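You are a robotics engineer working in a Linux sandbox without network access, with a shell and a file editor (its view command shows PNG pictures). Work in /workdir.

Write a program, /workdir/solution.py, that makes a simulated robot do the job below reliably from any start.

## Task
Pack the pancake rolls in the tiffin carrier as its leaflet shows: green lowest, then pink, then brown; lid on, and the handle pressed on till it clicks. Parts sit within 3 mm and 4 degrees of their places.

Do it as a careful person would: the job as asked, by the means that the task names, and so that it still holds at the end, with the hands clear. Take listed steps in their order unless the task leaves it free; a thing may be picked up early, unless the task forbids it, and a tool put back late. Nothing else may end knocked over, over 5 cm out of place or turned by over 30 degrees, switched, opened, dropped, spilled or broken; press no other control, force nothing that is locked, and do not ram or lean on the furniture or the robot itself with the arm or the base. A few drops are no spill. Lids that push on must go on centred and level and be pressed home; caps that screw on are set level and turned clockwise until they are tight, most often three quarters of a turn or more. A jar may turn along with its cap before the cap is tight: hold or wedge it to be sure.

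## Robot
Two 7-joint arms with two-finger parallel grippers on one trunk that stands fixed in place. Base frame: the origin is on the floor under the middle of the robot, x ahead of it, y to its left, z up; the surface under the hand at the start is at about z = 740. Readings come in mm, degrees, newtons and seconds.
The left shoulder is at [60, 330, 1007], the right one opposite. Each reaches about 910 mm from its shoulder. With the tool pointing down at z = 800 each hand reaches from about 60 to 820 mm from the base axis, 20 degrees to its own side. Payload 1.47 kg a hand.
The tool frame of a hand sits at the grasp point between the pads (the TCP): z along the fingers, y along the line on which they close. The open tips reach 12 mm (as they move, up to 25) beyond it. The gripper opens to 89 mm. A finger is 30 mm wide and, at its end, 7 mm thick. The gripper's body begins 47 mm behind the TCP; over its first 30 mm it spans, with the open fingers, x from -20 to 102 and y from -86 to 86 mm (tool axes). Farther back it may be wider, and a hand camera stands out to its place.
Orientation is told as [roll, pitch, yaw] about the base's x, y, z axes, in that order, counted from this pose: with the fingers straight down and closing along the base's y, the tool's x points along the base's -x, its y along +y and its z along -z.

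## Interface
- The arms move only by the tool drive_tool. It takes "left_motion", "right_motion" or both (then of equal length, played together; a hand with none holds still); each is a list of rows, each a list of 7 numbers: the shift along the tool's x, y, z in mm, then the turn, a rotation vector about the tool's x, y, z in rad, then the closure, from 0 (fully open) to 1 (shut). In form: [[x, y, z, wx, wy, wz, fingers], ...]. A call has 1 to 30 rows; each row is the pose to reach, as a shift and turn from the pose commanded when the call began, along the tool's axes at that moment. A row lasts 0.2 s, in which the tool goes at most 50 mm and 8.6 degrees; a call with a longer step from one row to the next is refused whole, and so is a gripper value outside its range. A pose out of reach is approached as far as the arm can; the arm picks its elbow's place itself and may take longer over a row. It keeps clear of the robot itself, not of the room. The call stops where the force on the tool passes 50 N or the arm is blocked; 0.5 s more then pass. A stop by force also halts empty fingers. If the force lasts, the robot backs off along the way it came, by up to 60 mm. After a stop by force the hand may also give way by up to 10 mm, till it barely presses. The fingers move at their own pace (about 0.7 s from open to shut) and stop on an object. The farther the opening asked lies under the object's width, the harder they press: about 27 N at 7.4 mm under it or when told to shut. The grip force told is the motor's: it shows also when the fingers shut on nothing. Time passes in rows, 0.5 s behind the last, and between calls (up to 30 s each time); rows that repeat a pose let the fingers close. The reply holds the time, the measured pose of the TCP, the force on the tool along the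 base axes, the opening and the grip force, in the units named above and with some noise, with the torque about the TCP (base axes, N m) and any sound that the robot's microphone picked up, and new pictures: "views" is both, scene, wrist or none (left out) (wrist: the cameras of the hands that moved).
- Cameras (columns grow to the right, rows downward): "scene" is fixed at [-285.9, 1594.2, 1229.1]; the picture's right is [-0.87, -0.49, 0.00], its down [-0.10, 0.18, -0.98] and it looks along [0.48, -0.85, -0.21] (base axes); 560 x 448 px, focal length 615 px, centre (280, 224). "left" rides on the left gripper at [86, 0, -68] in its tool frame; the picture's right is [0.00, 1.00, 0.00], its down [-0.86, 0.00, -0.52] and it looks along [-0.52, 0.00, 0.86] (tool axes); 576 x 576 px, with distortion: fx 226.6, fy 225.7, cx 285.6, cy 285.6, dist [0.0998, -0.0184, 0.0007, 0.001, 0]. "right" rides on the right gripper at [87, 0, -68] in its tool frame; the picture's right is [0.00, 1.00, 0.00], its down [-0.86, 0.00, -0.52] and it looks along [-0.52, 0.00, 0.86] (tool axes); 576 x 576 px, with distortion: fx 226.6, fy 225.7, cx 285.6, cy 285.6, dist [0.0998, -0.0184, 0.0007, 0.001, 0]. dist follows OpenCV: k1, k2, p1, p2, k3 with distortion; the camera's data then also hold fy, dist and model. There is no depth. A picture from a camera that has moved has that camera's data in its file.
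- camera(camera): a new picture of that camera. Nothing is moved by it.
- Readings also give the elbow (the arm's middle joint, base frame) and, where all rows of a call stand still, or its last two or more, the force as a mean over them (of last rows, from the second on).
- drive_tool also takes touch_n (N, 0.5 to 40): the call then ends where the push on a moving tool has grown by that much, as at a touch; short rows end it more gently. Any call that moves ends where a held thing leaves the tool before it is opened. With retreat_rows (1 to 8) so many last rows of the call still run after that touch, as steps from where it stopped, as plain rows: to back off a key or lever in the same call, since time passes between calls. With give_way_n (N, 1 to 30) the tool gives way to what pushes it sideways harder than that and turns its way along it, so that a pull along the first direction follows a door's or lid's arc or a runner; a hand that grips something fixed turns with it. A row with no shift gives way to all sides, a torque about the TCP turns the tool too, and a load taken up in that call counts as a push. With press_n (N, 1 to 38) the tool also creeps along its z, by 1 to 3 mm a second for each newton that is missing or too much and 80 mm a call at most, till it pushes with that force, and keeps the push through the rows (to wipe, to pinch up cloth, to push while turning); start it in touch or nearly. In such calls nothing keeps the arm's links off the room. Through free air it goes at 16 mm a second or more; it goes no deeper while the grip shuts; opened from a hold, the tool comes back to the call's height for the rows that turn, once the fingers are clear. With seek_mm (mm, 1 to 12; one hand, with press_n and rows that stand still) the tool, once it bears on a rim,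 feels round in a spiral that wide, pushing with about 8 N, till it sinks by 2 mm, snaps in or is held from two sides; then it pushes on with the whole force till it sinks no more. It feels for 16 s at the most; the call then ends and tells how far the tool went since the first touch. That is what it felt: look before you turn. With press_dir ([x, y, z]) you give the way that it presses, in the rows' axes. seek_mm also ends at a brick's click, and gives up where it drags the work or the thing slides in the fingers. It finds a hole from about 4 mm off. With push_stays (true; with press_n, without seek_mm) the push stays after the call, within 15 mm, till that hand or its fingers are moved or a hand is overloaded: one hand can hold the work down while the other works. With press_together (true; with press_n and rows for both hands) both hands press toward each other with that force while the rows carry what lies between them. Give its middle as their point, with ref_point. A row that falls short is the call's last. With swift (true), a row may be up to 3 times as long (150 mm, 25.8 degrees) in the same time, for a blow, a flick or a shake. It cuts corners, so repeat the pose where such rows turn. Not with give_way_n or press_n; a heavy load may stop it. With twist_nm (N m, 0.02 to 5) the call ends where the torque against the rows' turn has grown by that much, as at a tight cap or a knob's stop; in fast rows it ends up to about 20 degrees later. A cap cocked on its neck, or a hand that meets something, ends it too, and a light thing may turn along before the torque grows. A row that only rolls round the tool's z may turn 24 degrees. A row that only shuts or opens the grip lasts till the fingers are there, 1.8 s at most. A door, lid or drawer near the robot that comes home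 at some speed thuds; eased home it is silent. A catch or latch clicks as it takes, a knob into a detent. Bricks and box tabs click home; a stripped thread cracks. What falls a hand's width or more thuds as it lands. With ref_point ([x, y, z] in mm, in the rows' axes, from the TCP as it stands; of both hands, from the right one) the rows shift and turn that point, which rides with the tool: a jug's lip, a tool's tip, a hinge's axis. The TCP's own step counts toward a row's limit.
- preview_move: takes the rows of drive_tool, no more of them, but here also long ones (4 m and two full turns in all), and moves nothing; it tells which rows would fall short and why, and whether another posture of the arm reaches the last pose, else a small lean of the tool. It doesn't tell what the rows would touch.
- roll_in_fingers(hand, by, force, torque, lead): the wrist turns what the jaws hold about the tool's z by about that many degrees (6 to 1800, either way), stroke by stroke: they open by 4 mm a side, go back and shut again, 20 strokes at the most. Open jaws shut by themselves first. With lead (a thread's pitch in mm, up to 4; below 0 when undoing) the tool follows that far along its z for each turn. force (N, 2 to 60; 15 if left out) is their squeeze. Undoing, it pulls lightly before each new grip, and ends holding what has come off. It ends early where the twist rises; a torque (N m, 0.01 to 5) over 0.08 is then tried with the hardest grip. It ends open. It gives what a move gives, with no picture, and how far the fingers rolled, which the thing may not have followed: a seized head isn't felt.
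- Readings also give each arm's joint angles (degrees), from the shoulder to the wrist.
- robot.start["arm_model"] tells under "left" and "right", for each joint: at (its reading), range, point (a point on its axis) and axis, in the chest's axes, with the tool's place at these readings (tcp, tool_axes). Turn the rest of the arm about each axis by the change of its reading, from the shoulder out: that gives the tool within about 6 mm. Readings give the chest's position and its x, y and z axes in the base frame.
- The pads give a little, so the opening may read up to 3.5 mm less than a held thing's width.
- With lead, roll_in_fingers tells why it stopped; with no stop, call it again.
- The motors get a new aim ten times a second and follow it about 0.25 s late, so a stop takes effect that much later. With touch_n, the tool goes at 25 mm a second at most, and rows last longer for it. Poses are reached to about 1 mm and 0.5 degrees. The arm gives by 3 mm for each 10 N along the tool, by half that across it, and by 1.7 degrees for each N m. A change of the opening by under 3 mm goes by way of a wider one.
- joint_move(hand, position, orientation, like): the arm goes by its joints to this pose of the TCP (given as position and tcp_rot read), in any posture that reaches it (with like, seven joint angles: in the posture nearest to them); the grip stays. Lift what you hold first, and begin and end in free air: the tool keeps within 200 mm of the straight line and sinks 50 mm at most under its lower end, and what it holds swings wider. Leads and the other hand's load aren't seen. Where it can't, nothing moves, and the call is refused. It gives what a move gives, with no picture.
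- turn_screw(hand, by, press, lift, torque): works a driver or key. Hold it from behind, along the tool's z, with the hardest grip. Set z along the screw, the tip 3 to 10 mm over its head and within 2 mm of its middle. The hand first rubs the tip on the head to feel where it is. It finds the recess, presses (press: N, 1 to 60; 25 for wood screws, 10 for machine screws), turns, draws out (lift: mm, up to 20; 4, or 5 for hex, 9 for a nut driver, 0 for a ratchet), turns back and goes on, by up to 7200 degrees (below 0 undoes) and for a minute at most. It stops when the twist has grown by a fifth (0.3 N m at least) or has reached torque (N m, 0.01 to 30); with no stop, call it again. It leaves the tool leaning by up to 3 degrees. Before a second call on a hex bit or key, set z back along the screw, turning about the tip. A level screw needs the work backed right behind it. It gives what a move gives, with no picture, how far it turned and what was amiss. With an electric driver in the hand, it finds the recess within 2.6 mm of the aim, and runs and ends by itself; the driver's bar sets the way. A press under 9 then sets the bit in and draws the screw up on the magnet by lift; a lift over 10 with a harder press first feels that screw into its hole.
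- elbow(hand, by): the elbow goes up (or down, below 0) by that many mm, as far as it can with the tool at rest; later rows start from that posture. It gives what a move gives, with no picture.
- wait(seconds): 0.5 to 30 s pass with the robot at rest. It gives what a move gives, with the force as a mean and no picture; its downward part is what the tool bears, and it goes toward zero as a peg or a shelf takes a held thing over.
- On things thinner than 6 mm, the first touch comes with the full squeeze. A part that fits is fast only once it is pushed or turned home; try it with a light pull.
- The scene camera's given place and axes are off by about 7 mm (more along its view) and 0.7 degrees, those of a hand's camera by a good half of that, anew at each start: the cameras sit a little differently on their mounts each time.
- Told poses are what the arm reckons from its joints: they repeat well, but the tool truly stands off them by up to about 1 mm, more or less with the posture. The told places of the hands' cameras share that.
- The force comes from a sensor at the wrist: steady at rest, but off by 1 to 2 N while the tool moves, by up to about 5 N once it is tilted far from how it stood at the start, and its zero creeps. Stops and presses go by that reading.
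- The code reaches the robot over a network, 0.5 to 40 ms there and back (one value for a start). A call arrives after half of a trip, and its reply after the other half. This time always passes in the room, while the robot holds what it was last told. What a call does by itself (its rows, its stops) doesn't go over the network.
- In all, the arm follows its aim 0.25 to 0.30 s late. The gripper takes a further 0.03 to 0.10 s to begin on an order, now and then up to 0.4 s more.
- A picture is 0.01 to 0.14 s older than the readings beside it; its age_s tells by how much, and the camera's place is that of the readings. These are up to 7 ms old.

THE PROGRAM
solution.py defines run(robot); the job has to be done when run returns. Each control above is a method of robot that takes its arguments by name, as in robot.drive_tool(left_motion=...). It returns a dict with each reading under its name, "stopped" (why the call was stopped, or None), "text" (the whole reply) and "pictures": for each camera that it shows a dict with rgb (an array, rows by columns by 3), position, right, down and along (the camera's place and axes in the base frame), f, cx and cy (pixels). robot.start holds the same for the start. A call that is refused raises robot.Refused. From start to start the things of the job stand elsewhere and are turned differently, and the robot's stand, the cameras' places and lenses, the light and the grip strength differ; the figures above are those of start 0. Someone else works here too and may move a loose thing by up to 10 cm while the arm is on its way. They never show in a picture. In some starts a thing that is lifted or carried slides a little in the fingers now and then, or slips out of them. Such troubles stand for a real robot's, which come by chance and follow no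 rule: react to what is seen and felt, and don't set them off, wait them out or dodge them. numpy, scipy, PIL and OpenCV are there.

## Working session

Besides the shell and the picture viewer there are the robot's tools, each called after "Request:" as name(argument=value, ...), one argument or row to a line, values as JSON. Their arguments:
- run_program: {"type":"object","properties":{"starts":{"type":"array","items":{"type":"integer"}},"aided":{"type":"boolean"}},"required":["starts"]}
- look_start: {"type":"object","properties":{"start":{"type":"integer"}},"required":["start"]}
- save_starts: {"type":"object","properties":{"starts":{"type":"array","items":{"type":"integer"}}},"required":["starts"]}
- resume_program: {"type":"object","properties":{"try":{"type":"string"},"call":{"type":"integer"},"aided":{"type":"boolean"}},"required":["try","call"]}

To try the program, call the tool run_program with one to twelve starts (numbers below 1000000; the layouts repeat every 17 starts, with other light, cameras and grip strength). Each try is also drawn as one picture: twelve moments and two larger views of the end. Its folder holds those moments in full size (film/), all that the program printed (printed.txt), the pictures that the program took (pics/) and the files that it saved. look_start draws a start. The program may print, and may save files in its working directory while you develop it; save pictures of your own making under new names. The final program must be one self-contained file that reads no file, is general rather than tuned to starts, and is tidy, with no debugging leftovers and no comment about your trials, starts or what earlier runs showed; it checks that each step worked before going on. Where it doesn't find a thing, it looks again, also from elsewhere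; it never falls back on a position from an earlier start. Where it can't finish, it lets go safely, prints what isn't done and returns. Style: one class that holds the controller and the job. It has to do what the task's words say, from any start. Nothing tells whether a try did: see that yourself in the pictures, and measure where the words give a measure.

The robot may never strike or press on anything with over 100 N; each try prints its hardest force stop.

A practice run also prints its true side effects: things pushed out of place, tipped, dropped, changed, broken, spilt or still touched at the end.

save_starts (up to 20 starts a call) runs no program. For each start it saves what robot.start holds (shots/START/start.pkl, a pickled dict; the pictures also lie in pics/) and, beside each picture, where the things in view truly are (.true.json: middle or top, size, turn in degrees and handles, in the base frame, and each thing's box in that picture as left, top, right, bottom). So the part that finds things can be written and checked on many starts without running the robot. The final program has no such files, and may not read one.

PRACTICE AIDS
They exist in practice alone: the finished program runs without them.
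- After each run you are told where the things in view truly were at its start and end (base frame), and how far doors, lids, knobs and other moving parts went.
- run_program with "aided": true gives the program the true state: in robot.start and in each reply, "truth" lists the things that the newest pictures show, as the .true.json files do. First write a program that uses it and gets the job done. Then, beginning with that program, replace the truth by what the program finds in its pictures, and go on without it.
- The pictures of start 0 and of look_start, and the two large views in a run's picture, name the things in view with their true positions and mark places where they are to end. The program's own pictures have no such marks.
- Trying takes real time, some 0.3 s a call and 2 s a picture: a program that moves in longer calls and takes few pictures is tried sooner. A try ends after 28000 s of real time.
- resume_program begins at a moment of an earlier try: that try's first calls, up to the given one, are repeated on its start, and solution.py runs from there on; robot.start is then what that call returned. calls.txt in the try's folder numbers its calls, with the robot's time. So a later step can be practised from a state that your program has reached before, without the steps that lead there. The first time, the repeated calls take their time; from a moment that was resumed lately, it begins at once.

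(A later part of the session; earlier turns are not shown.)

```bash
cd /workdir && cat src/10_head.py src/20_parts.py src/30_core.py
```

```text
"""Packs pancake rolls into a tiffin carrier with two arms and their hand cameras.

The leaflet's order is kept: tin, three green rolls, tin, three pink, tin, three brown, lid, handle.
Lengths are in mm, angles in degrees, and poses are 4 x 4 matrices in the base frame.
"""
import itertools
from contextlib import suppress
from functools import lru_cache, partial
from types import SimpleNamespace

import cv2
import numpy as np
from numpy.linalg import inv, norm
from scipy.optimize import least_squares
from scipy.spatial.transform import Rotation

# The robot.
SIDE = {"left": 1, "right": -1}
SHOULDER = {hand: np.array([60.0, 330.0 * side, 1007.0]) for hand, side in SIDE.items()}
PARKED = {hand: np.array([340.0, 360.0 * side, 1047.0]) for hand, side in SIDE.items()}
OTHER = {"left": "right", "right": "left"}
FINGERS_DOWN = np.diag([-1.0, 1.0, -1.0])
FULL_OPENING = 89.0
CAMERA_IN_TOOL = np.array([86.0, 0.0, -68.0])
UPPER_ARM, FOREARM, WRIST_OFFSET, HAND_LENGTH = 298.0, 351.0, 76.0, 247.0
ELBOW_SWING = 33.0
HOVER = 60.0
UP = np.array([0.0, 0.0, 1.0])

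# The room, counted from the table's far right corner.
TABLE_Z = 740.0
WALL_GAP = 8.0
SHELF_DEPTH, SHELF_HEIGHT = 180.0, 485.0

# The parts. A part's x axis is its long one. Its origin is under its middle, but a roll's is in its middle.
TRAY_FLOOR = 4.0
BASE_HEIGHT = 5.0
POST_RADIUS = 80.8
POST_HEIGHT = 180.0
TIN_HEIGHT = 45.0
TIN_FLOOR = 4.0
LUG_HEIGHT = 41.0
BEDS, BED_PITCH = (-1, 1, 0), 42.0
ROLL_MIDDLE = 12.0
ASTRIDE_OPENING = 22
LID_PLUG = 7.0
GRIP_HEIGHT = 58.5
SOCKET_DEPTH = 18.0
LEAFLET_LEAN = 24.0
OVER_POSTS = TABLE_Z + POST_HEIGHT + 12
LAYERS = ("green", "pink", "brown")

# How far a believed pose may be off, along and about a part's own axes.
RESTING = (8, 8, 1, 0.3, 0.3, 8)
LOOSE = (4, 4, 3, 3, 3, 4)
FALLEN = (8, 8, 10, 10, 10, 8)
ROLLED = (8, 8, 10, 0.5, 12, 8)
PINCHED = (4, 0.5, 2, 0.3, 0.3, 0.2)

# How many pixels to either side of an outline its edges are sought, round by round.
SEARCH = (12, 8, 5, 3, 2, 2)
WIDE_SEARCH = (18, 12, 8, 5, 3, 2)

# The places of the table that are searched.
MAP_STEP = 2.5
MAP = np.stack(np.meshgrid(np.arange(180, 1150, MAP_STEP), np.arange(-750, 700, MAP_STEP), 0.0, indexing="ij"), -1)[:, :, 0]


def pose_of(position=(0, 0, 0), rotation=None, yaw=0.0):
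    pose = np.eye(4)
    pose[:3, :3] = Rotation.from_euler("z", yaw, degrees=True).as_matrix() if rotation is None else rotation
    pose[:3, 3] = position
    return pose


def nudge(vector):
    """The pose made of a shift and a rotation vector."""
    return pose_of(vector[:3], Rotation.from_rotvec(vector[3:], degrees=True).as_matrix())


def shifted(pose, offset):
    return pose_of(pose[:3, 3] + offset, pose[:3, :3])


def backed_off(tool, distance):
    return shifted(tool, -distance * tool[:3, 2])


def upright(pose):
    return pose_of(pose[:3, 3], yaw=yaw_of(pose))


def among(thing, things):
    return any(thing is other for other in things)


def apply(pose, points):
    return np.asarray(points, float) @ pose[:3, :3].T + pose[:3, 3]


def unit(vectors):
    return vectors / np.maximum(norm(vectors, axis=-1, keepdims=True), 1e-9)


def wrap(angle, period=360.0):
    return (angle + period / 2) % period - period / 2


def bearing(vector):
    return np.degrees(np.arctan2(vector[1], vector[0]))


def angle_between(first, second):
    return np.degrees(np.arccos(np.clip(unit(first) @ unit(second), -1, 1)))


def yaw_of(pose):
    return bearing(pose[:, 0])


def tilt_of(pose):
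    return angle_between(pose[:3, 2], UP)


def gap(first, second):
    """Distance and angle between two poses."""
    turn = Rotation.from_matrix(first[:3, :3].T @ second[:3, :3])
    return norm(first[:3, 3] - second[:3, 3]), np.degrees(turn.magnitude())


def attitude(azimuth, lean=0.0, tilt=0.0):
    """Tool axes with the camera toward the azimuth, the hand leant to the left of it and tilted away from it."""
    return Rotation.from_euler("ZXY", [azimuth + 180, lean, tilt], degrees=True).as_matrix() @ FINGERS_DOWN


def ring(radius, z, count=72):
    angles = np.linspace(0, 2 * np.pi, count, endpoint=False)
    return np.c_[radius * np.cos(angles), radius * np.sin(angles), np.full(count, z)]


def block(*values):
    """All combinations of the values, one in each row."""
    return np.array(list(itertools.product(*values)), float)


def fingertip(opening):
    """How far the fingertips reach beyond the TCP."""
    return np.sqrt(55.0 ** 2 - (opening / 2 - 9) ** 2) - 29.8


@lru_cache(maxsize=None)
def hand_shape(opening):
    """Points on each convex piece of a hand, in the tool frame. A piece joins two sections (x, x, y, y, z)."""
    y, tip = opening / 2, fingertip(opening)
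    finger = [((-13, 13, y, y + 6.5, tip), (-15.5, 15.5, y, y + 7, tip - 3), 5),
              ((-15.5, 15.5, y, y + 7, tip - 3), (-15.5, 15.5, y, y + 7, tip - 40), 7),
              ((-9, 9, y + 7, y + 13.5, tip - 11), (-9, 9, y + 7, y + 13.5, tip - 45), 7),
              ((-15, 15, y + 3, y + 17.5, tip - 42), (-15, 15, 13, 28, -70), 9),
              ((-6, 6, y + 10, y + 18, tip - 49), (-6, 6, y + 20, y + 51, tip - 69), 9),
              ((-6, 6, y + 20, y + 51, tip - 69), (-6, 6, 40, 55, -80), 13)]
    body = [((-24, 28, -52, 52, -52), (-37, 37, -48, 48, -150), 14),
            ((-58, -35, -17, 17, -82), (-58, -35, -17, 17, -120), 14),
            ((72, 104, -14, 14, -66), (72, 108, -14, 14, -100), 14),
            ((70, 82, -6, 6, -88), (35, 45, -6, 6, -127), 14),
            ((-40, 40, -50, 50, -150), (-48, 48, -48, 48, -295), 18)]

    def surface(first, last, step):
        first, last = np.array(first, float), np.array(last, float)
        extent = np.maximum(first[[1, 3]] - first[[0, 2]], last[[1, 3]] - last[[0, 2]])
        grid = block(*(np.linspace(0, 1, int(size / step) + 2) for size in (*extent, abs(last - first).max())))
        u, v, w = grid[((grid == 0) | (grid == 1)).any(axis=1)].T
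        x0, x1, y0, y1, z = (first + np.outer(w, last - first)).T
        return np.c_[x0 + u * (x1 - x0), y0 + v * (y1 - y0), z]

    fingers = [surface(*piece) * [1, side, 1] for piece in finger for side in (1, -1)]
    return SimpleNamespace(fingers=fingers, points=np.vstack(fingers + [surface(*piece) for piece in body]))


def project(view, points):
    """Pixels of base-frame points. Those outside the lens's field land off the picture."""
    local = (np.asarray(points, float) - view.camera[:3, 3]) @ view.camera[:3, :3]
    flat = local[..., :2] / np.maximum(local[..., 2:], 1e-6)
    flat = flat / np.maximum(norm(flat, axis=-1, keepdims=True) / 2.0, 1.0)
    x, y = flat[..., 0], flat[..., 1]
    k1, k2, p1, p2, k3 = view.distortion
    r2 = x * x + y * y
    radial = 1 + r2 * (k1 + r2 * (k2 + r2 * k3))
    bent = np.stack([x * radial + 2 * p1 * x * y + p2 * (r2 + 2 * x * x),
                     y * radial + 2 * p2 * x * y + p1 * (r2 + 2 * y * y)], axis=-1)
    return bent * view.lens[[0, 1], [0, 1]] + view.lens[:2, 2]


def sight_lines(view, pixels):
    """Directions of pixels in the camera's own axes."""
    pixels = np.asarray(pixels, float).reshape(-1, 1, 2)
    flat = cv2.undistortPointsIter(pixels, view.lens, view.distortion, None, None, (3, 30, 1e-4)).reshape(-1, 2)
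    return unit(np.c_[flat, np.ones(len(flat))])


def on_level(view, pixels, z):
    """The points at height z that the pixels show."""
    lines, eye = sight_lines(view, pixels) @ view.camera[:3, :3].T, view.camera[:3, 3]
    return eye + lines * (z - eye[2]) / np.minimum(lines[:, 2:], -0.02)


def sample(image, pixels):
    """Image values at pixels, and zero outside of it."""
    grid = np.asarray(pixels, np.float32).reshape(len(pixels), -1, 2)
    return cv2.remap(image, grid, None, cv2.INTER_LINEAR).reshape(pixels.shape[:-1] + image.shape[2:])


def blur(image, sigma):
    return cv2.GaussianBlur(image, (0, 0), sigma)




def lathe(*profile):
    return np.vstack([ring(radius, z, 48) for radius, z in profile])


def roll_skin():
    section = ring(1, 0, 32)[:, :2]
    section = np.sign(section) * abs(section) ** 0.86 * [13.0, 12.3]
    profile = ((27.4, 1.0), (33.0, 0.9), (35.7, 0.7), (37.0, 0.4))
    return np.vstack([np.c_[np.full(32, end * x), section * scale] for x, scale in profile for end in (1, -1)])


def both(points, colour="", thickness=0.0):
    """An outline and its twin across the middle of the part."""
    return [(np.multiply(points, [side, side, 1]), colour, thickness) for side in (1, -1)]


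def part(patch, solids, outlines, count=1, stance=(0, 0, 0, 0, 0, 0), falls=(), openings=None):
    """The model of a kind of part.

    patch: colour, height and size (or diameter) of what shows best from above.
    solids: spans of |x|, |y| and z (or of radius and z) and the rounding of the blocks that it is made of.
    outlines: points, colour and thickness of the convex pieces whose edges show in pictures.
    stance: its pose at rest, from the floor under the patch.
    falls: other poses in which it may lie after a fall.
    openings: of the fingers, to go round it, to hold it, as they then read, and to let it go.
    """
    skin = np.vstack([points for points, _, _ in outlines])
    radius = max(norm([xs[1], ys[1] if ys else 0, zs[1]]) for xs, ys, zs, _ in solids)
    corners = np.vstack([block((-xs[1], xs[1]), (-(ys or xs)[1], (ys or xs)[1]), zs) for xs, ys, zs, _ in solids])
    return SimpleNamespace(patch=patch, solids=solids, outlines=outlines, count=count, stance=nudge(np.array(stance)),
                           falls=[nudge(np.array(fall)) for fall in falls], openings=openings, skin=skin, radius=radius, corners=corners)


def tray(length, width, colour):
    x, y = length / 2, width / 2
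    return part(patch=(colour, 8, (length, width)),
                solids=[((-x, x), (-y, y), (-20, TRAY_FLOOR), 0), ((x - 8, x), (-y, y), (0, 12), 2),
                        ((-x, x), (y - 8, y), (0, 12), 2)],
                outlines=[(block((-x, x), (-y, y), [11]), colour, 0)])


PROPPED = [(0, 0, 17, *tilt) for tilt in ring(14, 0, 6)]

PARTS = {
    "red tray": tray(360, 350, "red"),
    "white tray": tray(320, 310, "grey"),
    "frame": part(
        patch=("grey", BASE_HEIGHT, (140,)),
        solids=[((-70, 70), None, (0, BASE_HEIGHT), 0), ((79, 82.6), (-8, 8), (0, POST_HEIGHT), 0)],
        outlines=[(ring(70.5, BASE_HEIGHT), "grey", 0), *both(block((70, 82.5), (-8, 8), [4]), "grey"),
                  *both(np.vstack([block((79.5, 82.4), (-8, 8), (0, 172)), block((80, 82), (-3, 3), [POST_HEIGHT])]))]),
    "leaflet": part(
        patch=("grey", 5, (420, 40)), stance=(0, -15, 0, -LEAFLET_LEAN, 0, 0),
        solids=[((-210, 210), (-6, 6), (0, 297), 0)],
        outlines=[(block(x, [-6], z), "", 0) for x, z in (((-210, 210), [0]), ([-210], (0, 120)), ([210], (0, 120)))]),
    "tin": part(
        count=3, patch=("leaf", TIN_FLOOR + 3, (126,)), falls=PROPPED, openings=(24, 0, 6, 16),
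        solids=[((-68, 68), None, (0, TIN_FLOOR), 0), ((68.4, 71.4), None, (0, TIN_HEIGHT), 1),
                ((70, 87.5), (10.5, 13), (40, 42), 0), ((84.5, 87.5), (-13, 13), (40, 42), 0),
                ((16.5, 25.5), (-51, 51), (1, 12), 4.4)],
        outlines=[(ring(70.1, 43.8), "dark", 1.2), (ring(70.1, 43.8), "light", -1.2), (ring(65.2, TIN_FLOOR), "leaf", 0),
                  *both(block((70.5, 87), (-13.2, 13.2), [41])), *both(block((70.8, 84.4), (-10.6, 10.6), [41]))]),
    "lid": part(
        patch=("black", 30, (25,)), falls=PROPPED, openings=(45, 0, 25, 40),
        solids=[((-73.5, 73.5), None, (4, 11), 3), ((-12, 12), None, (0, 36), 2)],
        outlines=[(ring(71.8, 11.5), "light", 0), (ring(72, 9), "dark", 1.3),
                  (lathe((12, 21.5), (12, 35), (10.5, 36)), "dark", 0)]),
    "handle": part(
        patch=("brown", GRIP_HEIGHT, (90, 20)), openings=(42, 0, 20.5, 38),
        falls=[(0, 0, 13, 93, 0, 0), (0, 0, 13, -93, 0, 0)],
        solids=[((-45, 45), (-10, 10), (48.5, 68.5), 9), ((74.7, 86.3), (-12.3, 12.3), (0, 22), 0),
                ((40, 62), (-3, 3), (54, 61.5), 3), ((65, 73), (-3, 3), (44, 52), 3), ((76, 84), (-3, 3), (20, 42), 3)],
        outlines=[(lathe((8.3, -44.7), (10.3, -42.6), (10.3, 42.6), (8.3, 44.7))[:, ::-1] + GRIP_HEIGHT * UP, "brown", 0),
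                  *both([[57.5, 0, GRIP_HEIGHT], [81, 0, 37.4]], thickness=3.1),
                  *both(block((74.8, 86), (-12.2, 12.2), (0, 22)))]),
    **{colour: part(
        count=3, patch=(colour, 14, (75, 28)), stance=(0, 0, ROLL_MIDDLE, 0, 0, 0), openings=(36, 24.4, 24.8, 29.2),
        solids=[((-37.5, 37.5), (-13.5, 13.5), (-12, 12), 11)],
        outlines=[(roll_skin(), colour, 0)]) for colour in LAYERS},
}

# Strokes of the shut fingertips in a roll's frame: the places and attitudes at which they may start, how far they rise
# after feeling the floor, and their way. One pushes a roll along. The other just clears a roll that lies flat, and turns
# any other till it does.
PUSHING = SimpleNamespace(
    starts=block((-57, -63), [0], [14], (0, 90, 180, 270), (0, 15, -15, 30, -30), (-15, 0, 20, 40)),
    rise=0, way=(50, 0, 0))
FLATTENING = SimpleNamespace(
    starts=block([0], [-36], [0], (90, 270), (0, 25, -25), [0]),
    rise=2 * ROLL_MIDDLE + 1, way=(0, 76, 0))

# Spans of log(red / green), log(blue / green) and log(brightness), counted from the table's own.
COLOURS = {
    "table": ((-0.14, 0.09), (-0.16, 0.09), (-1.6, 1)),
    "grey": ((0.11, 0.33), (0.0, 0.3), (-0.9, 2)),
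    "black": ((-0.2, 0.35), (0.05, 0.5), (-5, -0.9)),
    "red": ((0.8, 2), (-0.3, 0.2), (-2.5, 1)),
    "leaf": ((-0.9, -0.03), (-0.9, -0.16), (-2.8, -0.2)),
    "green": ((-0.7, 0.1), (-2, -0.4), (-2, 1)),
    "pink": ((0.42, 1.2), (0.18, 0.6), (-1.6, 1)),
    "brown": ((0.33, 0.9), (-0.5, 0.14), (-2.6, 0.5)),
}


def distance_to(thing, points):
    """Signed distances from base-frame points to a part."""
    x, y, z = np.moveaxis((points - thing.pose[:3, 3]) @ thing.pose[:3, :3], -1, 0)
    nearest = np.inf
    for xs, ys, zs, rounding in PARTS[thing.kind].solids:
        spans = ((abs(x), xs), (abs(y), ys), (z, zs)) if ys else ((np.hypot(x, y), xs), (z, zs))
        beyond = np.array([np.maximum(low - value, value - high) + rounding for value, (low, high) in spans])
        nearest = np.minimum(nearest, norm(beyond.clip(0), axis=0) + beyond.max(axis=0).clip(None, 0) - rounding)
    return nearest


def silhouette(points, eye, spacing):
    """Points along the outline of a convex piece as an eye sees it, with tangents and outward normals."""
    ahead = unit(points.mean(axis=0) - eye)
    right = unit(np.cross(ahead, [0.6, 0.8, 0.01]))
    flat = (points - eye) @ np.c_[right, np.cross(ahead, right)] / ((points - eye) @ ahead).clip(1)[:, None]
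    corners = points[cv2.convexHull(flat.astype(np.float32), returnPoints=False)[:, 0]]
    sides = np.roll(corners, -1, axis=0) - corners
    ends = np.cumsum(norm(sides, axis=1))
    along = np.arange(spacing / 2, ends[-1], spacing)
    index = np.searchsorted(ends, along)
    tangents = unit(sides[index])
    outline = corners[index] + sides[index] - tangents * (ends[index] - along)[:, None]
    return outline, tangents, unit(np.cross(tangents, outline - eye))


@lru_cache(maxsize=None)
def grips(kind, cramped=False):
    """The ways to hold a part: the tool's pose in the part's frame, and how awkward that is."""
    def grip(point, azimuth, lean, tilt, depth, penalty=0.0):
        axes = attitude(azimuth, lean, tilt)
        return (pose_of(point + axes[:, 2] * (depth - fingertip(PARTS[kind].openings[2])), axes),
                ((tilt - 14) / 28) ** 2 + (lean / 22) ** 2 + penalty)

    def roll_grip(azimuth, lean, tilt, shallow=0, off_middle=0):
        """The fingertips stay just off the floor, and what they cover of the roll's axis is centred."""
        depth = min(3.0, 11.5 - shallow - abs(lean) * 0.36 - abs(tilt) * 0.22)
        covered = np.clip(depth / np.tan(np.radians(abs(tilt) + 0.1)), -8, 15.5)
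        ahead = (np.sign(tilt) * (15.5 - covered) / 2 + off_middle) * np.cos(np.radians(azimuth))
        return grip([ahead, 0, 0], azimuth, lean, tilt, depth, (shallow / 5) ** 2 + abs(off_middle) / 10)

    if kind == "tin":
        return [grip([0, 69.5 * side, TIN_HEIGHT - 24], azimuth, 0, tilt, 0)
                for side, azimuth, tilt in block((1, -1), (0, 180), (-12, -5, 3, 12, 20, 28, 35))]
    if kind == "lid":
        return [grip(27 * UP, azimuth, 0, tilt, 7 - tilt / 8)
                for azimuth, tilt in block(range(0, 360, 20), (5, 15, 25, 35, 45))]
    if kind == "handle":
        leans = [*range(-40, 41, 10), *((-110, -95, -80, 80, 95, 110) if cramped else ())]
        return [grip(GRIP_HEIGHT * UP, azimuth, lean, tilt, 12 if abs(lean) < 45 else 2.5)
                for azimuth, lean, tilt in block((0, 180), leans, range(-15, 36, 10))]
    if cramped:
        ways = block((0, 180), range(-20, 21, 5), range(-24, 49, 12), (0, 3.5, 7), (-12, 0, 12))
        return [roll_grip(*way) for way in ways if abs(way[1]) * 0.36 + way[3] < 11]
    leans, tilts = (-18, -15, -7, 0, 7, 15, 18), (-22, -10, 0, 10, 19, 25, 31, 37)
    return [roll_grip(*way) for way in block((0, 180), leans, tilts)]


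class TiffinPacker:
    """The controller of both arms and the packing job.

    One hand works at a time while the other is parked. An attempt that goes wrong raises RuntimeError and is made anew.
    """

    def __init__(self, robot):
        self.robot = robot
        self.state = robot.start
        self.hand = "left"
        self.opening = {hand: FULL_OPENING for hand in SIDE}
        self.mount = {hand: np.eye(4) for hand in SIDE}
        self.table_colour = {}
        self.on_table = np.zeros(MAP.shape[:2], bool)
        self.corner = MAP[-1, 0] + TABLE_Z * UP
        self.things = [SimpleNamespace(kind=kind, pose=None) for kind in PARTS for _ in range(PARTS[kind].count)]
        self.frame = self.of_kind("frame")[0]
        self.stack = [self.frame]
        self.packed_rolls = []
        self.load = None
        self.in_hand = np.eye(4)
        self.errand = None
        self.unchecked = None
        self.attempts = {hand: [] for hand in SIDE}
        self.eased = []
        self.sounds = []

    def of_kind(self, kind):
        return [thing for thing in self.things if thing.kind == kind]

    def others(self, *these):
        """The parts whose places are known, but for these."""
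        return [thing for thing in self.things if thing.pose is not None and not among(thing, these)]

    # ---------------------------------------------------------------- moving

    @property
    def tool(self):
        """The measured pose of the working hand."""
        turn = Rotation.from_euler("xyz", self.reading("tcp_rot"), degrees=True)
        return pose_of(self.reading("position"), turn.as_matrix() @ FINGERS_DOWN)

    def reading(self, name):
        return self.state[f"{self.hand}_{name}"]

    def drive(self, poses, **options):
        """Plays one row for each pose, and tells why the call stopped, if it did."""
        back, closure = inv(self.tool), 1 - self.opening[self.hand] / FULL_OPENING
        steps = [back @ pose for pose in poses]
        rows = [np.r_[step[:3, 3], Rotation.from_matrix(step[:3, :3]).as_rotvec(), closure].tolist() for step in steps]
        self.state = self.robot.drive_tool(**{f"{self.hand}_motion": rows}, **options)
        self.sounds += [line for line in self.state["text"].splitlines() if line.startswith("heard")]
        if self.load:
            self.load.pose = self.tool @ self.in_hand
        return self.state["stopped"]

    def coordinates(self, pose):
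        """Position and attitude angles, with the azimuth counted so that the wrist never crosses its end stop."""
        azimuth, lean, tilt = Rotation.from_matrix(pose[:3, :3] @ FINGERS_DOWN).as_euler("ZXY", degrees=True)
        ahead = bearing(pose[:3, 3] - SHOULDER[self.hand]) + 15 * SIDE[self.hand]
        return np.r_[pose[:3, 3], ahead + wrap(azimuth - 180 - ahead), lean, tilt]

    def between(self, waypoints, step):
        """Poses along straight legs, a row apart."""
        poses = []
        for start, end in zip(waypoints, waypoints[1:]):
            start, end = self.coordinates(start), self.coordinates(end)
            change = abs(end - start)
            count = int(np.ceil(max(norm(change[:3]) / step, (change[3] + norm(change[4:])) / 7.5)))
            poses += [pose_of(at[:3], attitude(*at[3:])) for at in np.linspace(start, end, count + 1)[1:]]
        return poses

    def move(self, *waypoints, step=35.0, **options):
        """Goes straight through the waypoints, and tells why it stopped short, if it did."""
        poses = self.between([self.tool, *waypoints], step) + [waypoints[-1]]
        while poses:
            count = self.mind_elbow(poses[:30]) if step > 20 else 30
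            stopped = self.drive(poses[:count], **options)
            if stopped and "left the tool" in stopped and not self.load:
                return self.move(*waypoints, step=step, **options)
            if stopped:
                return stopped
            poses = poses[count:]
        return None

    def links(self, joints):
        """A point on each joint's axis, the axes and the tool's pose, for joint angles of the working arm."""
        model, points, axes = self.robot.start["arm_model"][self.hand], [], []
        link = pose_of(self.robot.start["chest position"])
        for angle, point, axis in zip(np.subtract(joints, model["at"]), model["point"], model["axis"]):
            points.append(apply(link, point))
            axes.append(link[:3, :3] @ axis)
            turn = Rotation.from_rotvec(np.multiply(axis, angle), degrees=True).as_matrix()
            link = link @ pose_of(point - turn @ point, turn)
        return np.array(points), np.array(axes), link @ pose_of(model["tcp"], np.transpose(model["tool_axes"]))

    def swing(self, joints):
        """How far the elbow is swung inward, and how far it has to rise to get nearer to its usual swing."""
        shoulder, _, _, elbow, wrist, _, _ = self.links(joints)[0]
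        inward = unit(np.cross(wrist - shoulder, UP))
        upward = unit(np.cross(inward, wrist - shoulder))
        offset = [(elbow - shoulder) @ upward, (elbow - shoulder) @ inward * SIDE[self.hand]]
        wanted = np.radians(ELBOW_SWING) if offset[1] > 0 else 0.0
        return bearing(offset), (norm(offset) * np.cos(wanted) - offset[0]) * upward[2]

    def mind_elbow(self, poses):
        """Keeps the elbow inward, off the side wall. Tells through how many of the poses it will stay there."""
        swing, rise = self.swing(self.reading("joint angles"))
        if abs(swing - ELBOW_SWING) > 10 and abs(rise) > 5:
            self.state = self.robot.elbow(hand=self.hand, by=float(rise))
        joints = np.array(self.reading("joint angles"), float)
        allowed = max(18.0, abs(self.swing(joints)[0] - ELBOW_SWING) + 4)
        for count, pose in enumerate(poses):
            points, axes, tool = self.links(joints)
            miss = np.r_[(pose - tool)[:3, 3], Rotation.from_matrix(pose[:3, :3] @ tool[:3, :3].T).as_rotvec()]
            jacobian = np.c_[np.cross(axes, tool[:3, 3] - points), axes].T
            joints += np.degrees(np.linalg.pinv(jacobian) @ miss)
            if abs(self.swing(joints)[0] - ELBOW_SWING) > allowed:
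                return max(count, 1)
        return len(poses)

    def set_opening(self, opening, rest=1):
        """Moves the fingers alone, and lets them come to rest for so many seconds."""
        self.opening[self.hand] = opening
        for _ in range(3):
            if not self.drive([self.tool] * 5 * rest):
                return

    @staticmethod
    def arm_at(tool, hand):
        """Where the elbow, the wrist and the back of the hand are for a pose of the tool."""
        axis, shoulder, swing = tool[:3, 2], SHOULDER[hand], np.radians(ELBOW_SWING * SIDE[hand])
        back, elbow = tool[:3, 3] - HAND_LENGTH * axis, shoulder + [50, -120 * SIDE[hand], 120]
        for _ in range(2):
            wrist = back - WRIST_OFFSET * unit(back - elbow - axis * ((back - elbow) @ axis))
            span, out = norm(wrist - shoulder), unit(wrist - shoulder)
            bend = np.arccos(np.clip((UPPER_ARM ** 2 + span ** 2 - FOREARM ** 2) / (2 * UPPER_ARM * span), -1, 1))
            aside = unit(np.cos(swing) * (UP - out * out[2]) + np.sin(swing) * np.array([out[1], -out[0], 0]))
            elbow = shoulder + UPPER_ARM * (np.cos(bend) * out + np.sin(bend) * aside)
        return elbow, wrist, back

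    def strain(self, tool, hand):
        """How hard a pose is for an arm while the other is parked: zero when easy, and one at the limit."""
        elbow, wrist, back = self.arm_at(tool, hand)
        span, forearm = norm(wrist - SHOULDER[hand]), wrist - elbow
        twist = angle_between(back - wrist, tool[:3, 0])
        kink = np.degrees(np.arctan2(unit(back - wrist) @ forearm, tool[:3, 2] @ forearm))
        roll = angle_between(np.cross(forearm, tool[:3, 2]), np.cross(forearm, -UP))
        apart = norm((np.array([tool[:3, 3], back]) - PARKED[OTHER[hand]] - [30, 0, 0])[:, :2], axis=1).min()
        return max(0.0, (span - 590) / 50, (330 - span) / 70, (twist - 100) / 50, (40 - kink) / 25, (roll - 80) / 30,
                   (105 - tilt_of(tool)) / 10, (320 - apart) / 100)

    def room_for(self, points, *ignored):
        """The least distance from points to the table, the walls, the shelf and the parts, up to 40 mm."""
        x, y, z = (points - self.corner).T
        shelf = np.hypot((-SHELF_DEPTH - x).clip(0), (SHELF_HEIGHT - z).clip(0))
        least = min(40.0, z.min(), WALL_GAP - x.max(), WALL_GAP + y.min(), shelf.min() - 10)
        for thing in self.others(*ignored):
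            corners = apply(thing.pose, PARTS[thing.kind].corners)
            near = points[points[:, 2] < corners[:, 2].max() + abs(least)]
            near = near[((near > corners.min(axis=0) - abs(least)) & (near < corners.max(axis=0) + abs(least))).all(axis=1)]
            if len(near):
                least = min(least, distance_to(thing, near).min())
        return least

    def hand_points(self, tools, hand, opening, stride=1):
        """Points on the hand and under the forearm, at each of the poses."""
        points = []
        for tool in tools:
            elbow, wrist, _ = self.arm_at(tool, hand)
            forearm = np.linspace(wrist, elbow, 8)[:, None] + 55 * np.vstack([np.eye(3), -np.eye(3)])
            points += [apply(tool, hand_shape(round(opening)).points[::stride]), forearm.reshape(-1, 3)]
        return np.vstack(points)

    def free_room(self, tools):
        """The room that the working hand and its load have at these poses; negative if one is out of reach."""
        strain = max(self.strain(tool, self.hand) for tool in tools)
        if strain > 1.2:
            return -100 * strain
        opening = max(self.opening[self.hand], self.reading("grip_width"))
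        load = [apply(tool @ self.in_hand, PARTS[self.load.kind].skin[::2]) for tool in tools] if self.load else []
        return self.room_for(np.vstack([self.hand_points(tools, self.hand, opening, 3), *load]), self.load)

    def headroom(self, tool):
        """How far the hand and its load are above the posts at a pose."""
        points = [hand_shape(round(self.opening[self.hand])).points]
        points += [apply(self.in_hand, PARTS[self.load.kind].skin)] if self.load else []
        return apply(tool, np.vstack(points))[:, 2].min() - OVER_POSTS

    def arches(self, start, goal):
        """Ways over the posts, the shortest first. In the later ones the hand points straight down while it turns."""
        def raised(pose, extra, pull):
            inward = unit((SHOULDER[self.hand] - pose[:3, 3]) * [1, 1, 0])
            return shifted(pose, max(extra - self.headroom(pose), 0) * UP + pull * inward)

        def plumb(pose):
            return pose_of(pose[:3, 3], attitude(self.coordinates(pose)[3]))

        for outset, arrival in (([start], [goal]), ([start, plumb(start)], [plumb(goal), goal])):
            for extra, first, second in sorted(block((0, 40), (0, 40, 80), (0, 40, 80)), key=sum):
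                yield ([raised(pose, extra, first) for pose in outset]
                       + [raised(pose, extra, second) for pose in arrival])

    def travel(self, goal):
        """Goes to a pose by an arch over the posts, wherever they may stand by now, and feels its way down."""
        start, best, most = self.tool, None, -np.inf
        wanted = min(15.0, self.free_room([start]) - 2, self.free_room([goal]) - 2)
        for arch in self.arches(start, goal):
            room = self.free_room(self.between([start, *arch, goal], 25) + [goal])
            if room > most + 1:
                best, most = arch, room
            if room >= wanted:
                break
        if most < min(wanted, 1.0):
            raise RuntimeError("the hand has no clear way")
        if self.headroom(goal) > -5:
            stopped = self.move(*best, goal)
        else:
            stopped = self.move(*best) or self.move(goal, step=25, touch_n=3)
        if stopped or gap(self.tool, goal)[0] > 8:
            raise RuntimeError("the hand was stopped on its way")

    def park(self):
        self.travel(pose_of(PARKED[self.hand], attitude(0)))

    def work_with(self, hand):
        if hand != self.hand:
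            self.park()
            self.hand = hand

    def unwind(self):
        """Brings the arm by its joints into a posture with the elbow inward and the camera in front."""
        self.state = self.robot.joint_move(hand=self.hand, position=[540, 240 * SIDE[self.hand], TABLE_Z + 340],
                                           orientation=[0, 0, 180], like=[-91, -16, 92, 97, 16, 82, 0])
        self.park()
```

```bash
cd /workdir && cat src/40_look.py src/50_find.py
```

```text
    # ---------------------------------------------------------------- looking

    def look(self):
        """A picture from the working hand, with a mask of the pixels that the hand leaves free."""
        picture = self.robot.camera(camera=self.hand)["pictures"][self.hand]
        axes = np.array([picture["right"], picture["down"], picture["along"]], float).T
        told = pose_of(picture["position"], Rotation.from_matrix(axes).as_matrix())
        lens = np.array([[picture["f"], 0, picture["cx"]], [0, picture.get("fy", picture["f"]), picture["cy"]],
                         [0, 0, 1]])
        view = SimpleNamespace(hand=self.hand, rgb=np.asarray(picture["rgb"], np.float32), told=told, lens=lens,
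                               distortion=np.array(picture.get("dist", np.zeros(5)), float), tool=self.tool,
                               opening=round(self.state[f"{self.hand}_grip_width"]))
        self.place_camera(view)
        return view

    def place_camera(self, view):
        view.camera = view.told @ self.mount[view.hand]
        hidden = np.zeros(view.rgb.shape[:2], np.uint8)
        for piece in hand_shape(view.opening).fingers:
            cv2.fillConvexPoly(hidden, cv2.convexHull(project(view, apply(view.tool, piece)).astype(np.int32)), 1)
        hidden[int(project(view, apply(view.tool, [28, 0, -48]))[1]):] = 1
        view.free = 1 - cv2.dilate(hidden, np.ones((9, 9), np.uint8)).astype(np.float32)

    def calibrate(self):
        """Turns the hand about its camera to learn how that sits on its mount. Gives the pictures taken."""
        side, views = SIDE[self.hand], []
        for x, y, azimuth, lean, tilt in ((540, 220, -100, 0, 22), (580, 220, -30, 0, 3), (560, 200, 0, 0, 28),
                                          (585, 180, 0, 22, 22), (535, 180, 80, 0, 25), (530, 215, 10, -20, 20)):
            axes = attitude(azimuth * side, lean * side, tilt)
            self.move(pose_of([x, y * side, TABLE_Z + 345] - axes @ CAMERA_IN_TOOL, axes))
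            views.append(self.look())
        lines, seen = self.track_corners(views[2], views)

        def misses(mount):
            cameras = np.array([view.told @ nudge(mount) for view in views])
            eyes, along = cameras[:, :3, 3], np.einsum("vij,vpj->vpi", cameras[:, :3, :3], lines)
            across = (np.eye(3) - along[..., None] * along[..., None, :]) * seen[..., None, None]
            points = np.linalg.solve(across.sum(0), np.einsum("vpij,vj->pi", across, eyes)[..., None])[..., 0]
            errors = (unit(points - eyes[:, None]) - along)[seen] * views[0].lens[0, 0]
            return np.r_[errors.ravel(), mount / [40, 40, 40, 4, 4, 4]]

        mount = np.zeros(6)
        for scale in (1.0, 0.2):
            mount = least_squares(misses, mount, loss="cauchy", f_scale=scale).x
        self.mount[self.hand] = nudge(mount)
        for view in views:
            self.place_camera(view)
        return views

    @staticmethod
    def track_corners(first, views):
        """Sight lines of the first view's corners in all views, and where they were really found."""
        def texture(rgb):
            grey = np.log(blur(rgb.mean(axis=2), 0.8) + 15)
            return np.clip(128 + 220 * (grey - blur(grey, 5)), 0, 255).astype(np.uint8)

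        def inner(free):
            return cv2.erode((free > 0.99).astype(np.uint8), np.ones((31, 31), np.uint8), borderValue=0)

        level, shape, template = TABLE_Z + 20, first.free.shape, texture(first.rgb)
        corners = cv2.goodFeaturesToTrack(template, 250, 0.02, 8, mask=inner(first.free), blockSize=7)
        if corners is None:
            raise RuntimeError("a hand camera shows nothing")
        ground = on_level(first, np.indices(shape)[::-1].transpose(1, 2, 0), level).reshape(*shape, 3)
        lines, seen = [], []
        for view in views:
            pixels = project(view, ground)
            warped = texture(sample(view.rgb, pixels))
            there, found, _ = cv2.calcOpticalFlowPyrLK(template, warped, corners, None, winSize=(15, 15), maxLevel=2)
            back, _, _ = cv2.calcOpticalFlowPyrLK(warped, template, there, None, winSize=(15, 15), maxLevel=2)
            seen.append((found[:, 0] > 0) & (norm(back - corners, axis=2)[:, 0] < 0.3)
                        & (sample(inner(sample(view.free, pixels)), there[:, 0]) > 0))
            lines.append(sight_lines(view, project(view, on_level(first, there, level))))
        keep = np.sum(seen, axis=0) >= 4
        return np.array(lines)[:, keep], np.array(seen)[:, keep]


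    # ---------------------------------------------------------------- finding parts

    @staticmethod
    def tints(rgb):
        logs = np.log(rgb + 6)
        return np.stack([logs[..., 0] - logs[..., 1], logs[..., 2] - logs[..., 1], np.log(rgb.mean(axis=-1) + 6)], -1)

    def learn_table_colour(self, views):
        tints = np.vstack([self.tints(blur(view.rgb, 1.5))[view.free > 0] for view in views])
        greenish = (tints[:, 0] < -0.1) & (tints[:, 0] > -0.45) & (tints[:, 1] > -0.35)
        self.table_colour[self.hand] = np.median(tints[greenish], axis=0)

    def likeness(self, rgb, colour, hand):
        """From 0 to 1, how well pixels of a hand's camera match a named colour."""
        tints, (low, high) = self.tints(rgb) - self.table_colour[hand], np.array(COLOURS[colour], np.float32).T
        inside = np.minimum(tints - low, high - tints) / np.float32([0.1, 0.16, 0.4])
        return np.clip(0.5 + inside.min(axis=-1), 0, 1)

    @staticmethod
    def outline(thing, view, spacing=2.5):
        """Points, tangents, normals and colours of a part's edges in a view."""
        pieces = []
        for points, colour, thickness in PARTS[thing.kind].outlines:
            points, tangents, normals = silhouette(apply(thing.pose, points), view.camera[:3, 3], spacing)
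            pieces.append((points + thickness * normals, tangents, normals, np.full(len(points), colour)))
        return [np.concatenate(column) for column in zip(*pieces)]

    def visible(self, points, view, thing):
        """Which points of a part show in a view, past the hand, the part itself and the other parts."""
        shown = sample(view.free, project(view, points)) > 0.99
        way = view.camera[:3, 3] - points
        steps = np.minimum(np.r_[4:70:2.0, 70:260:3.0], norm(way, axis=1)[:, None])
        probes = points[:, None] + unit(way)[:, None] * steps[..., None]
        screens = [thing] * (thing.kind not in LAYERS) + self.others(thing, self.load)
        if self.load and self.load is not thing:
            screens.append(SimpleNamespace(kind=self.load.kind, pose=view.tool @ self.in_hand))
        for other in screens:
            near = shown[:, None] & (norm(probes - other.pose[:3, 3], axis=2) < PARTS[other.kind].radius)
            if near.any():
                near[near] = distance_to(other, probes[near]) < (-0.7 if other is thing else 0.5)
                shown &= ~near.any(axis=1)
        return shown

    def share_visible(self, thing, view):
        return self.visible(self.outline(thing, view, 8)[0], view, thing).mean()

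    def edge_profiles(self, view, points, tangents, normals, colours, reach):
        """Edge strength across an outline, in half pixels to either side, and the size of a pixel there."""
        centres = project(view, points)
        along = unit(project(view, points + 0.1 * tangents) - centres)
        outward = (project(view, points + 0.1 * normals) - centres) * 10
        outward -= along * (outward * along).sum(axis=1, keepdims=True)
        steps = np.arange(-2 * reach - 5, 2 * reach + 6) / 2
        lines = centres[:, None] + unit(outward)[:, None] * steps[:, None]
        rgb = sum(sample(view.rgb, lines + along[:, None] * shift) for shift in (-2, -1, 0, 1, 2)) / 5
        rgb = (rgb[:, :-2] + rgb[:, 1:-1] + rgb[:, 2:]) / 3
        inner, outer = rgb[:, :-8], rgb[:, 8:]
        strength = norm(rgb[:, 5:-3] - rgb[:, 3:-5], axis=2) / (rgb.mean(axis=(1, 2))[:, None] + 25)
        for colour in set(colours) - {""}:
            rows = colours == colour
            if colour in COLOURS:
                fall = self.likeness(inner[rows], colour, view.hand) - self.likeness(outer[rows], colour, view.hand)
                strength[rows] *= np.clip(2 * fall, 0, 1)
            else:
                strength[rows] *= (inner[rows].sum(axis=2) < outer[rows].sum(axis=2)) == (colour == "dark")
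        strength *= sample(view.free, lines[:, 5:-5]) > 0.5
        return strength, 1 / np.maximum(norm(outward, axis=1), 1e-3)

    def match_edges(self, thing, view, reach):
        """For each visible outline point: how it moves with the part, and its edge's distance and strength."""
        edges = self.outline(thing, view)
        shown = self.visible(edges[0], view, thing)
        if not shown.any():
            return np.zeros((0, 6)), np.zeros(0), np.zeros(0)
        points, tangents, normals, colours = (column[shown] for column in edges)
        strength, pixel = self.edge_profiles(view, points, tangents, normals, colours, reach)
        before, here, after = strength[:, :-2], strength[:, 1:-1], strength[:, 2:]
        offsets = (np.arange(1 - 2 * reach, 2 * reach)
                   + ((after - before) / np.maximum(4 * here - 2 * (after + before), 1e-6)).clip(-1, 1)) / 2
        peaks = (here > before) * (here >= after) * here ** 2 / (here ** 2 + 0.07 ** 2)
        best = np.arange(len(points)), (peaks * np.exp(-(offsets / reach) ** 2)).argmax(axis=1)
        local, facing = apply(inv(thing.pose), points), normals @ thing.pose[:3, :3]
        return np.c_[facing, np.radians(np.cross(local, facing))] / pixel[:, None], offsets[best], peaks[best]

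    def fit(self, thing, views, freedom=RESTING, searches=SEARCH):
        """Moves a part's pose onto the edges that the views show. Gives the share of its outline that is found.

        The freedom is how far off the pose may be, along and about the part's own axes.
        """
        prior, change, stiffness = thing.pose, np.zeros(6), 4 / np.square(freedom)
        fewest, found = 0.2 * len(self.outline(thing, views[0])[0]), 0.0
        for reach in searches:
            rows, misses, weights = map(np.concatenate, zip(*(self.match_edges(thing, view, reach) for view in views)))
            step = np.zeros(6)
            for scale in (reach, reach / 2, reach / 4, reach / 4):
                trust = weights / (1 + ((misses - rows @ step) / scale) ** 2) ** 2
                step = np.linalg.solve(rows.T * trust @ rows + np.diag(stiffness),
                                       rows.T @ (trust * misses) - stiffness * change)
            change += step
            thing.pose = prior @ nudge(change)
            found = weights @ (abs(misses - rows @ step) < 1.3) / max(len(rows), fewest)
        return found

    def confirm(self, thing, views, freedom=RESTING, searches=SEARCH, enough=0.45):
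        """How well the views show a part about where it is believed to be, or zero. Its pose is refined."""
        believed, results = thing.pose, []
        for reaches in (searches, (4, 3, 2, 2)):
            thing.pose = believed
            results.append((self.fit(thing, views, freedom, reaches), thing.pose))
            if results[-1][0] > 0.72:
                break
        found, pose = max(results, key=lambda result: result[0])
        thing.pose = pose if found > enough else believed
        return found if found > enough else 0.0

    def best_turn(self, thing, views):
        """Turns a round part so that its lugs or posts lie on the strongest edges."""
        def score(pose):
            total = 0.0
            for view in views:
                edges = self.outline(SimpleNamespace(kind=thing.kind, pose=pose), view)
                outer = norm(apply(inv(pose), edges[0])[:, :2], axis=1) > 74
                strength = self.edge_profiles(view, *(column[outer] for column in edges), 2)[0].max(axis=1)
                total += np.sum(strength / (strength + 0.1))
            return total

        thing.pose = max((thing.pose @ pose_of(yaw=yaw) for yaw in range(-90, 90, 2)), key=score)

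    def recognise(self, thing, views, freedom, searches, enough):
        """Confirms a part that, if it is round, may be turned any way."""
        if thing.kind in ("frame", "tin") and self.confirm(thing, views, freedom, searches, enough=0.2):
            self.best_turn(thing, views)
        return self.confirm(thing, views, freedom, searches, enough)

    def from_above(self, views, colour, level):
        """A map of how well each place at a height matches a colour; zero where no view shows it."""
        ground, total, seen = MAP + level * UP, 0, 0
        for view in views:
            pixels = project(view, ground)
            weight = sample(view.free, pixels) * (300 / norm(ground - view.camera[:3, 3], axis=2)) ** 4
            total = total + weight * sample(self.likeness(blur(view.rgb, 0.8), colour, view.hand), pixels)
            seen = seen + weight
        return (total / np.maximum(seen, 0.02)).astype(np.float32)

    def find_table(self, views):
        """Finds the table, and its far right corner, by which the walls and the shelf are placed."""
        table = self.from_above(views, "table", TABLE_Z)
        rows, columns = (np.flatnonzero(table.sum(axis=axis) * MAP_STEP > 200) for axis in (1, 0))
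        self.on_table[rows[0]:rows[-1], columns[0]:columns[-1]] = True
        self.corner = MAP[rows[-1], columns[0]] + TABLE_Z * UP

    def floor_under(self, place):
        """The height of the table or the tray at a place."""
        trays = [thing for thing in self.others() if "tray" in thing.kind]
        return TABLE_Z + TRAY_FLOOR * any(distance_to(thing, np.r_[place[:2], TABLE_Z]) < 0 for thing in trays)

    def candidates(self, kind, views, floor=None):
        """Poses at which the views show a part's patch of colour, the likeliest first."""
        colour, height, size = PARTS[kind].patch
        match = self.from_above(views, colour, (floor or TABLE_Z + 2) + height) * self.on_table
        for thing in self.others():
            if colour == "grey" == PARTS[thing.kind].patch[0] and thing.kind != kind:
                match *= distance_to(thing, MAP + (TABLE_Z + 2) * UP) > 2
        half = int(norm(size) / 2 / MAP_STEP) + 8
        offsets = (np.indices((2 * half + 1,) * 2).transpose(1, 2, 0) - half) * MAP_STEP
        yaws = np.arange(-180, 0, min(10.0, 900 / size[0])) if len(size) == 2 else [0.0]
        scores, poses = [], []
        for yaw in yaws:
            local = abs(offsets @ pose_of(yaw=yaw)[:2, :2]) if len(size) == 2 else norm(offsets, axis=2)[..., None]
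            beyond = (local - np.array(size) / 2).max(axis=2)
            inside, around = beyond < 0, (beyond > 2) & (beyond < 12)
            scores.append(cv2.filter2D(match, -1, inside / inside.sum() - around / around.sum()))
        score, turn = np.max(scores, axis=0), np.argmax(scores, axis=0)
        score *= MAP[..., 0] < self.corner[0] - 80
        while score.max() > 0.15 and len(poses) < PARTS[kind].count + 6:
            at = np.unravel_index(score.argmax(), score.shape)
            place = MAP[at] + (floor or self.floor_under(MAP[at])) * UP
            poses.append(pose_of(place, yaw=yaws[turn[at]]) @ PARTS[kind].stance)
            score[norm(MAP - MAP[at], axis=2) < np.clip(0.6 * size[0], 30, 60)] = 0
        return poses

    def identify(self, thing, poses, views, freedom=RESTING):
        """Takes the pose that the part's outline bears out best and that no twin has. Tells whether there is one."""
        def taken(pose):
            return any(distance_to(twin, pose[:3, 3]) < 4 for twin in self.others(thing) if twin.kind == thing.kind)

        def hidden(view):
            core = apply(thing.pose, block((-20, 0, 20), [0], [0]))
            return self.share_visible(thing, view) < 0.25 or (
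                thing.kind in LAYERS and not self.visible(core, view, thing).any())

        chosen, most = None, 0.0
        for pose in itertools.filterfalse(taken, poses):
            thing.pose = pose
            best = sorted(views, key=lambda view: -self.share_visible(thing, view) / gap(view.camera, pose)[0])[:3]
            if hidden(best[0]):
                continue
            found = self.recognise(thing, best, freedom, SEARCH, enough=0.5)
            if found > most + 0.1 and not taken(thing.pose):
                chosen, most = thing.pose, found
            if most > 0.7:
                break
        thing.pose = chosen
        return chosen is not None
```

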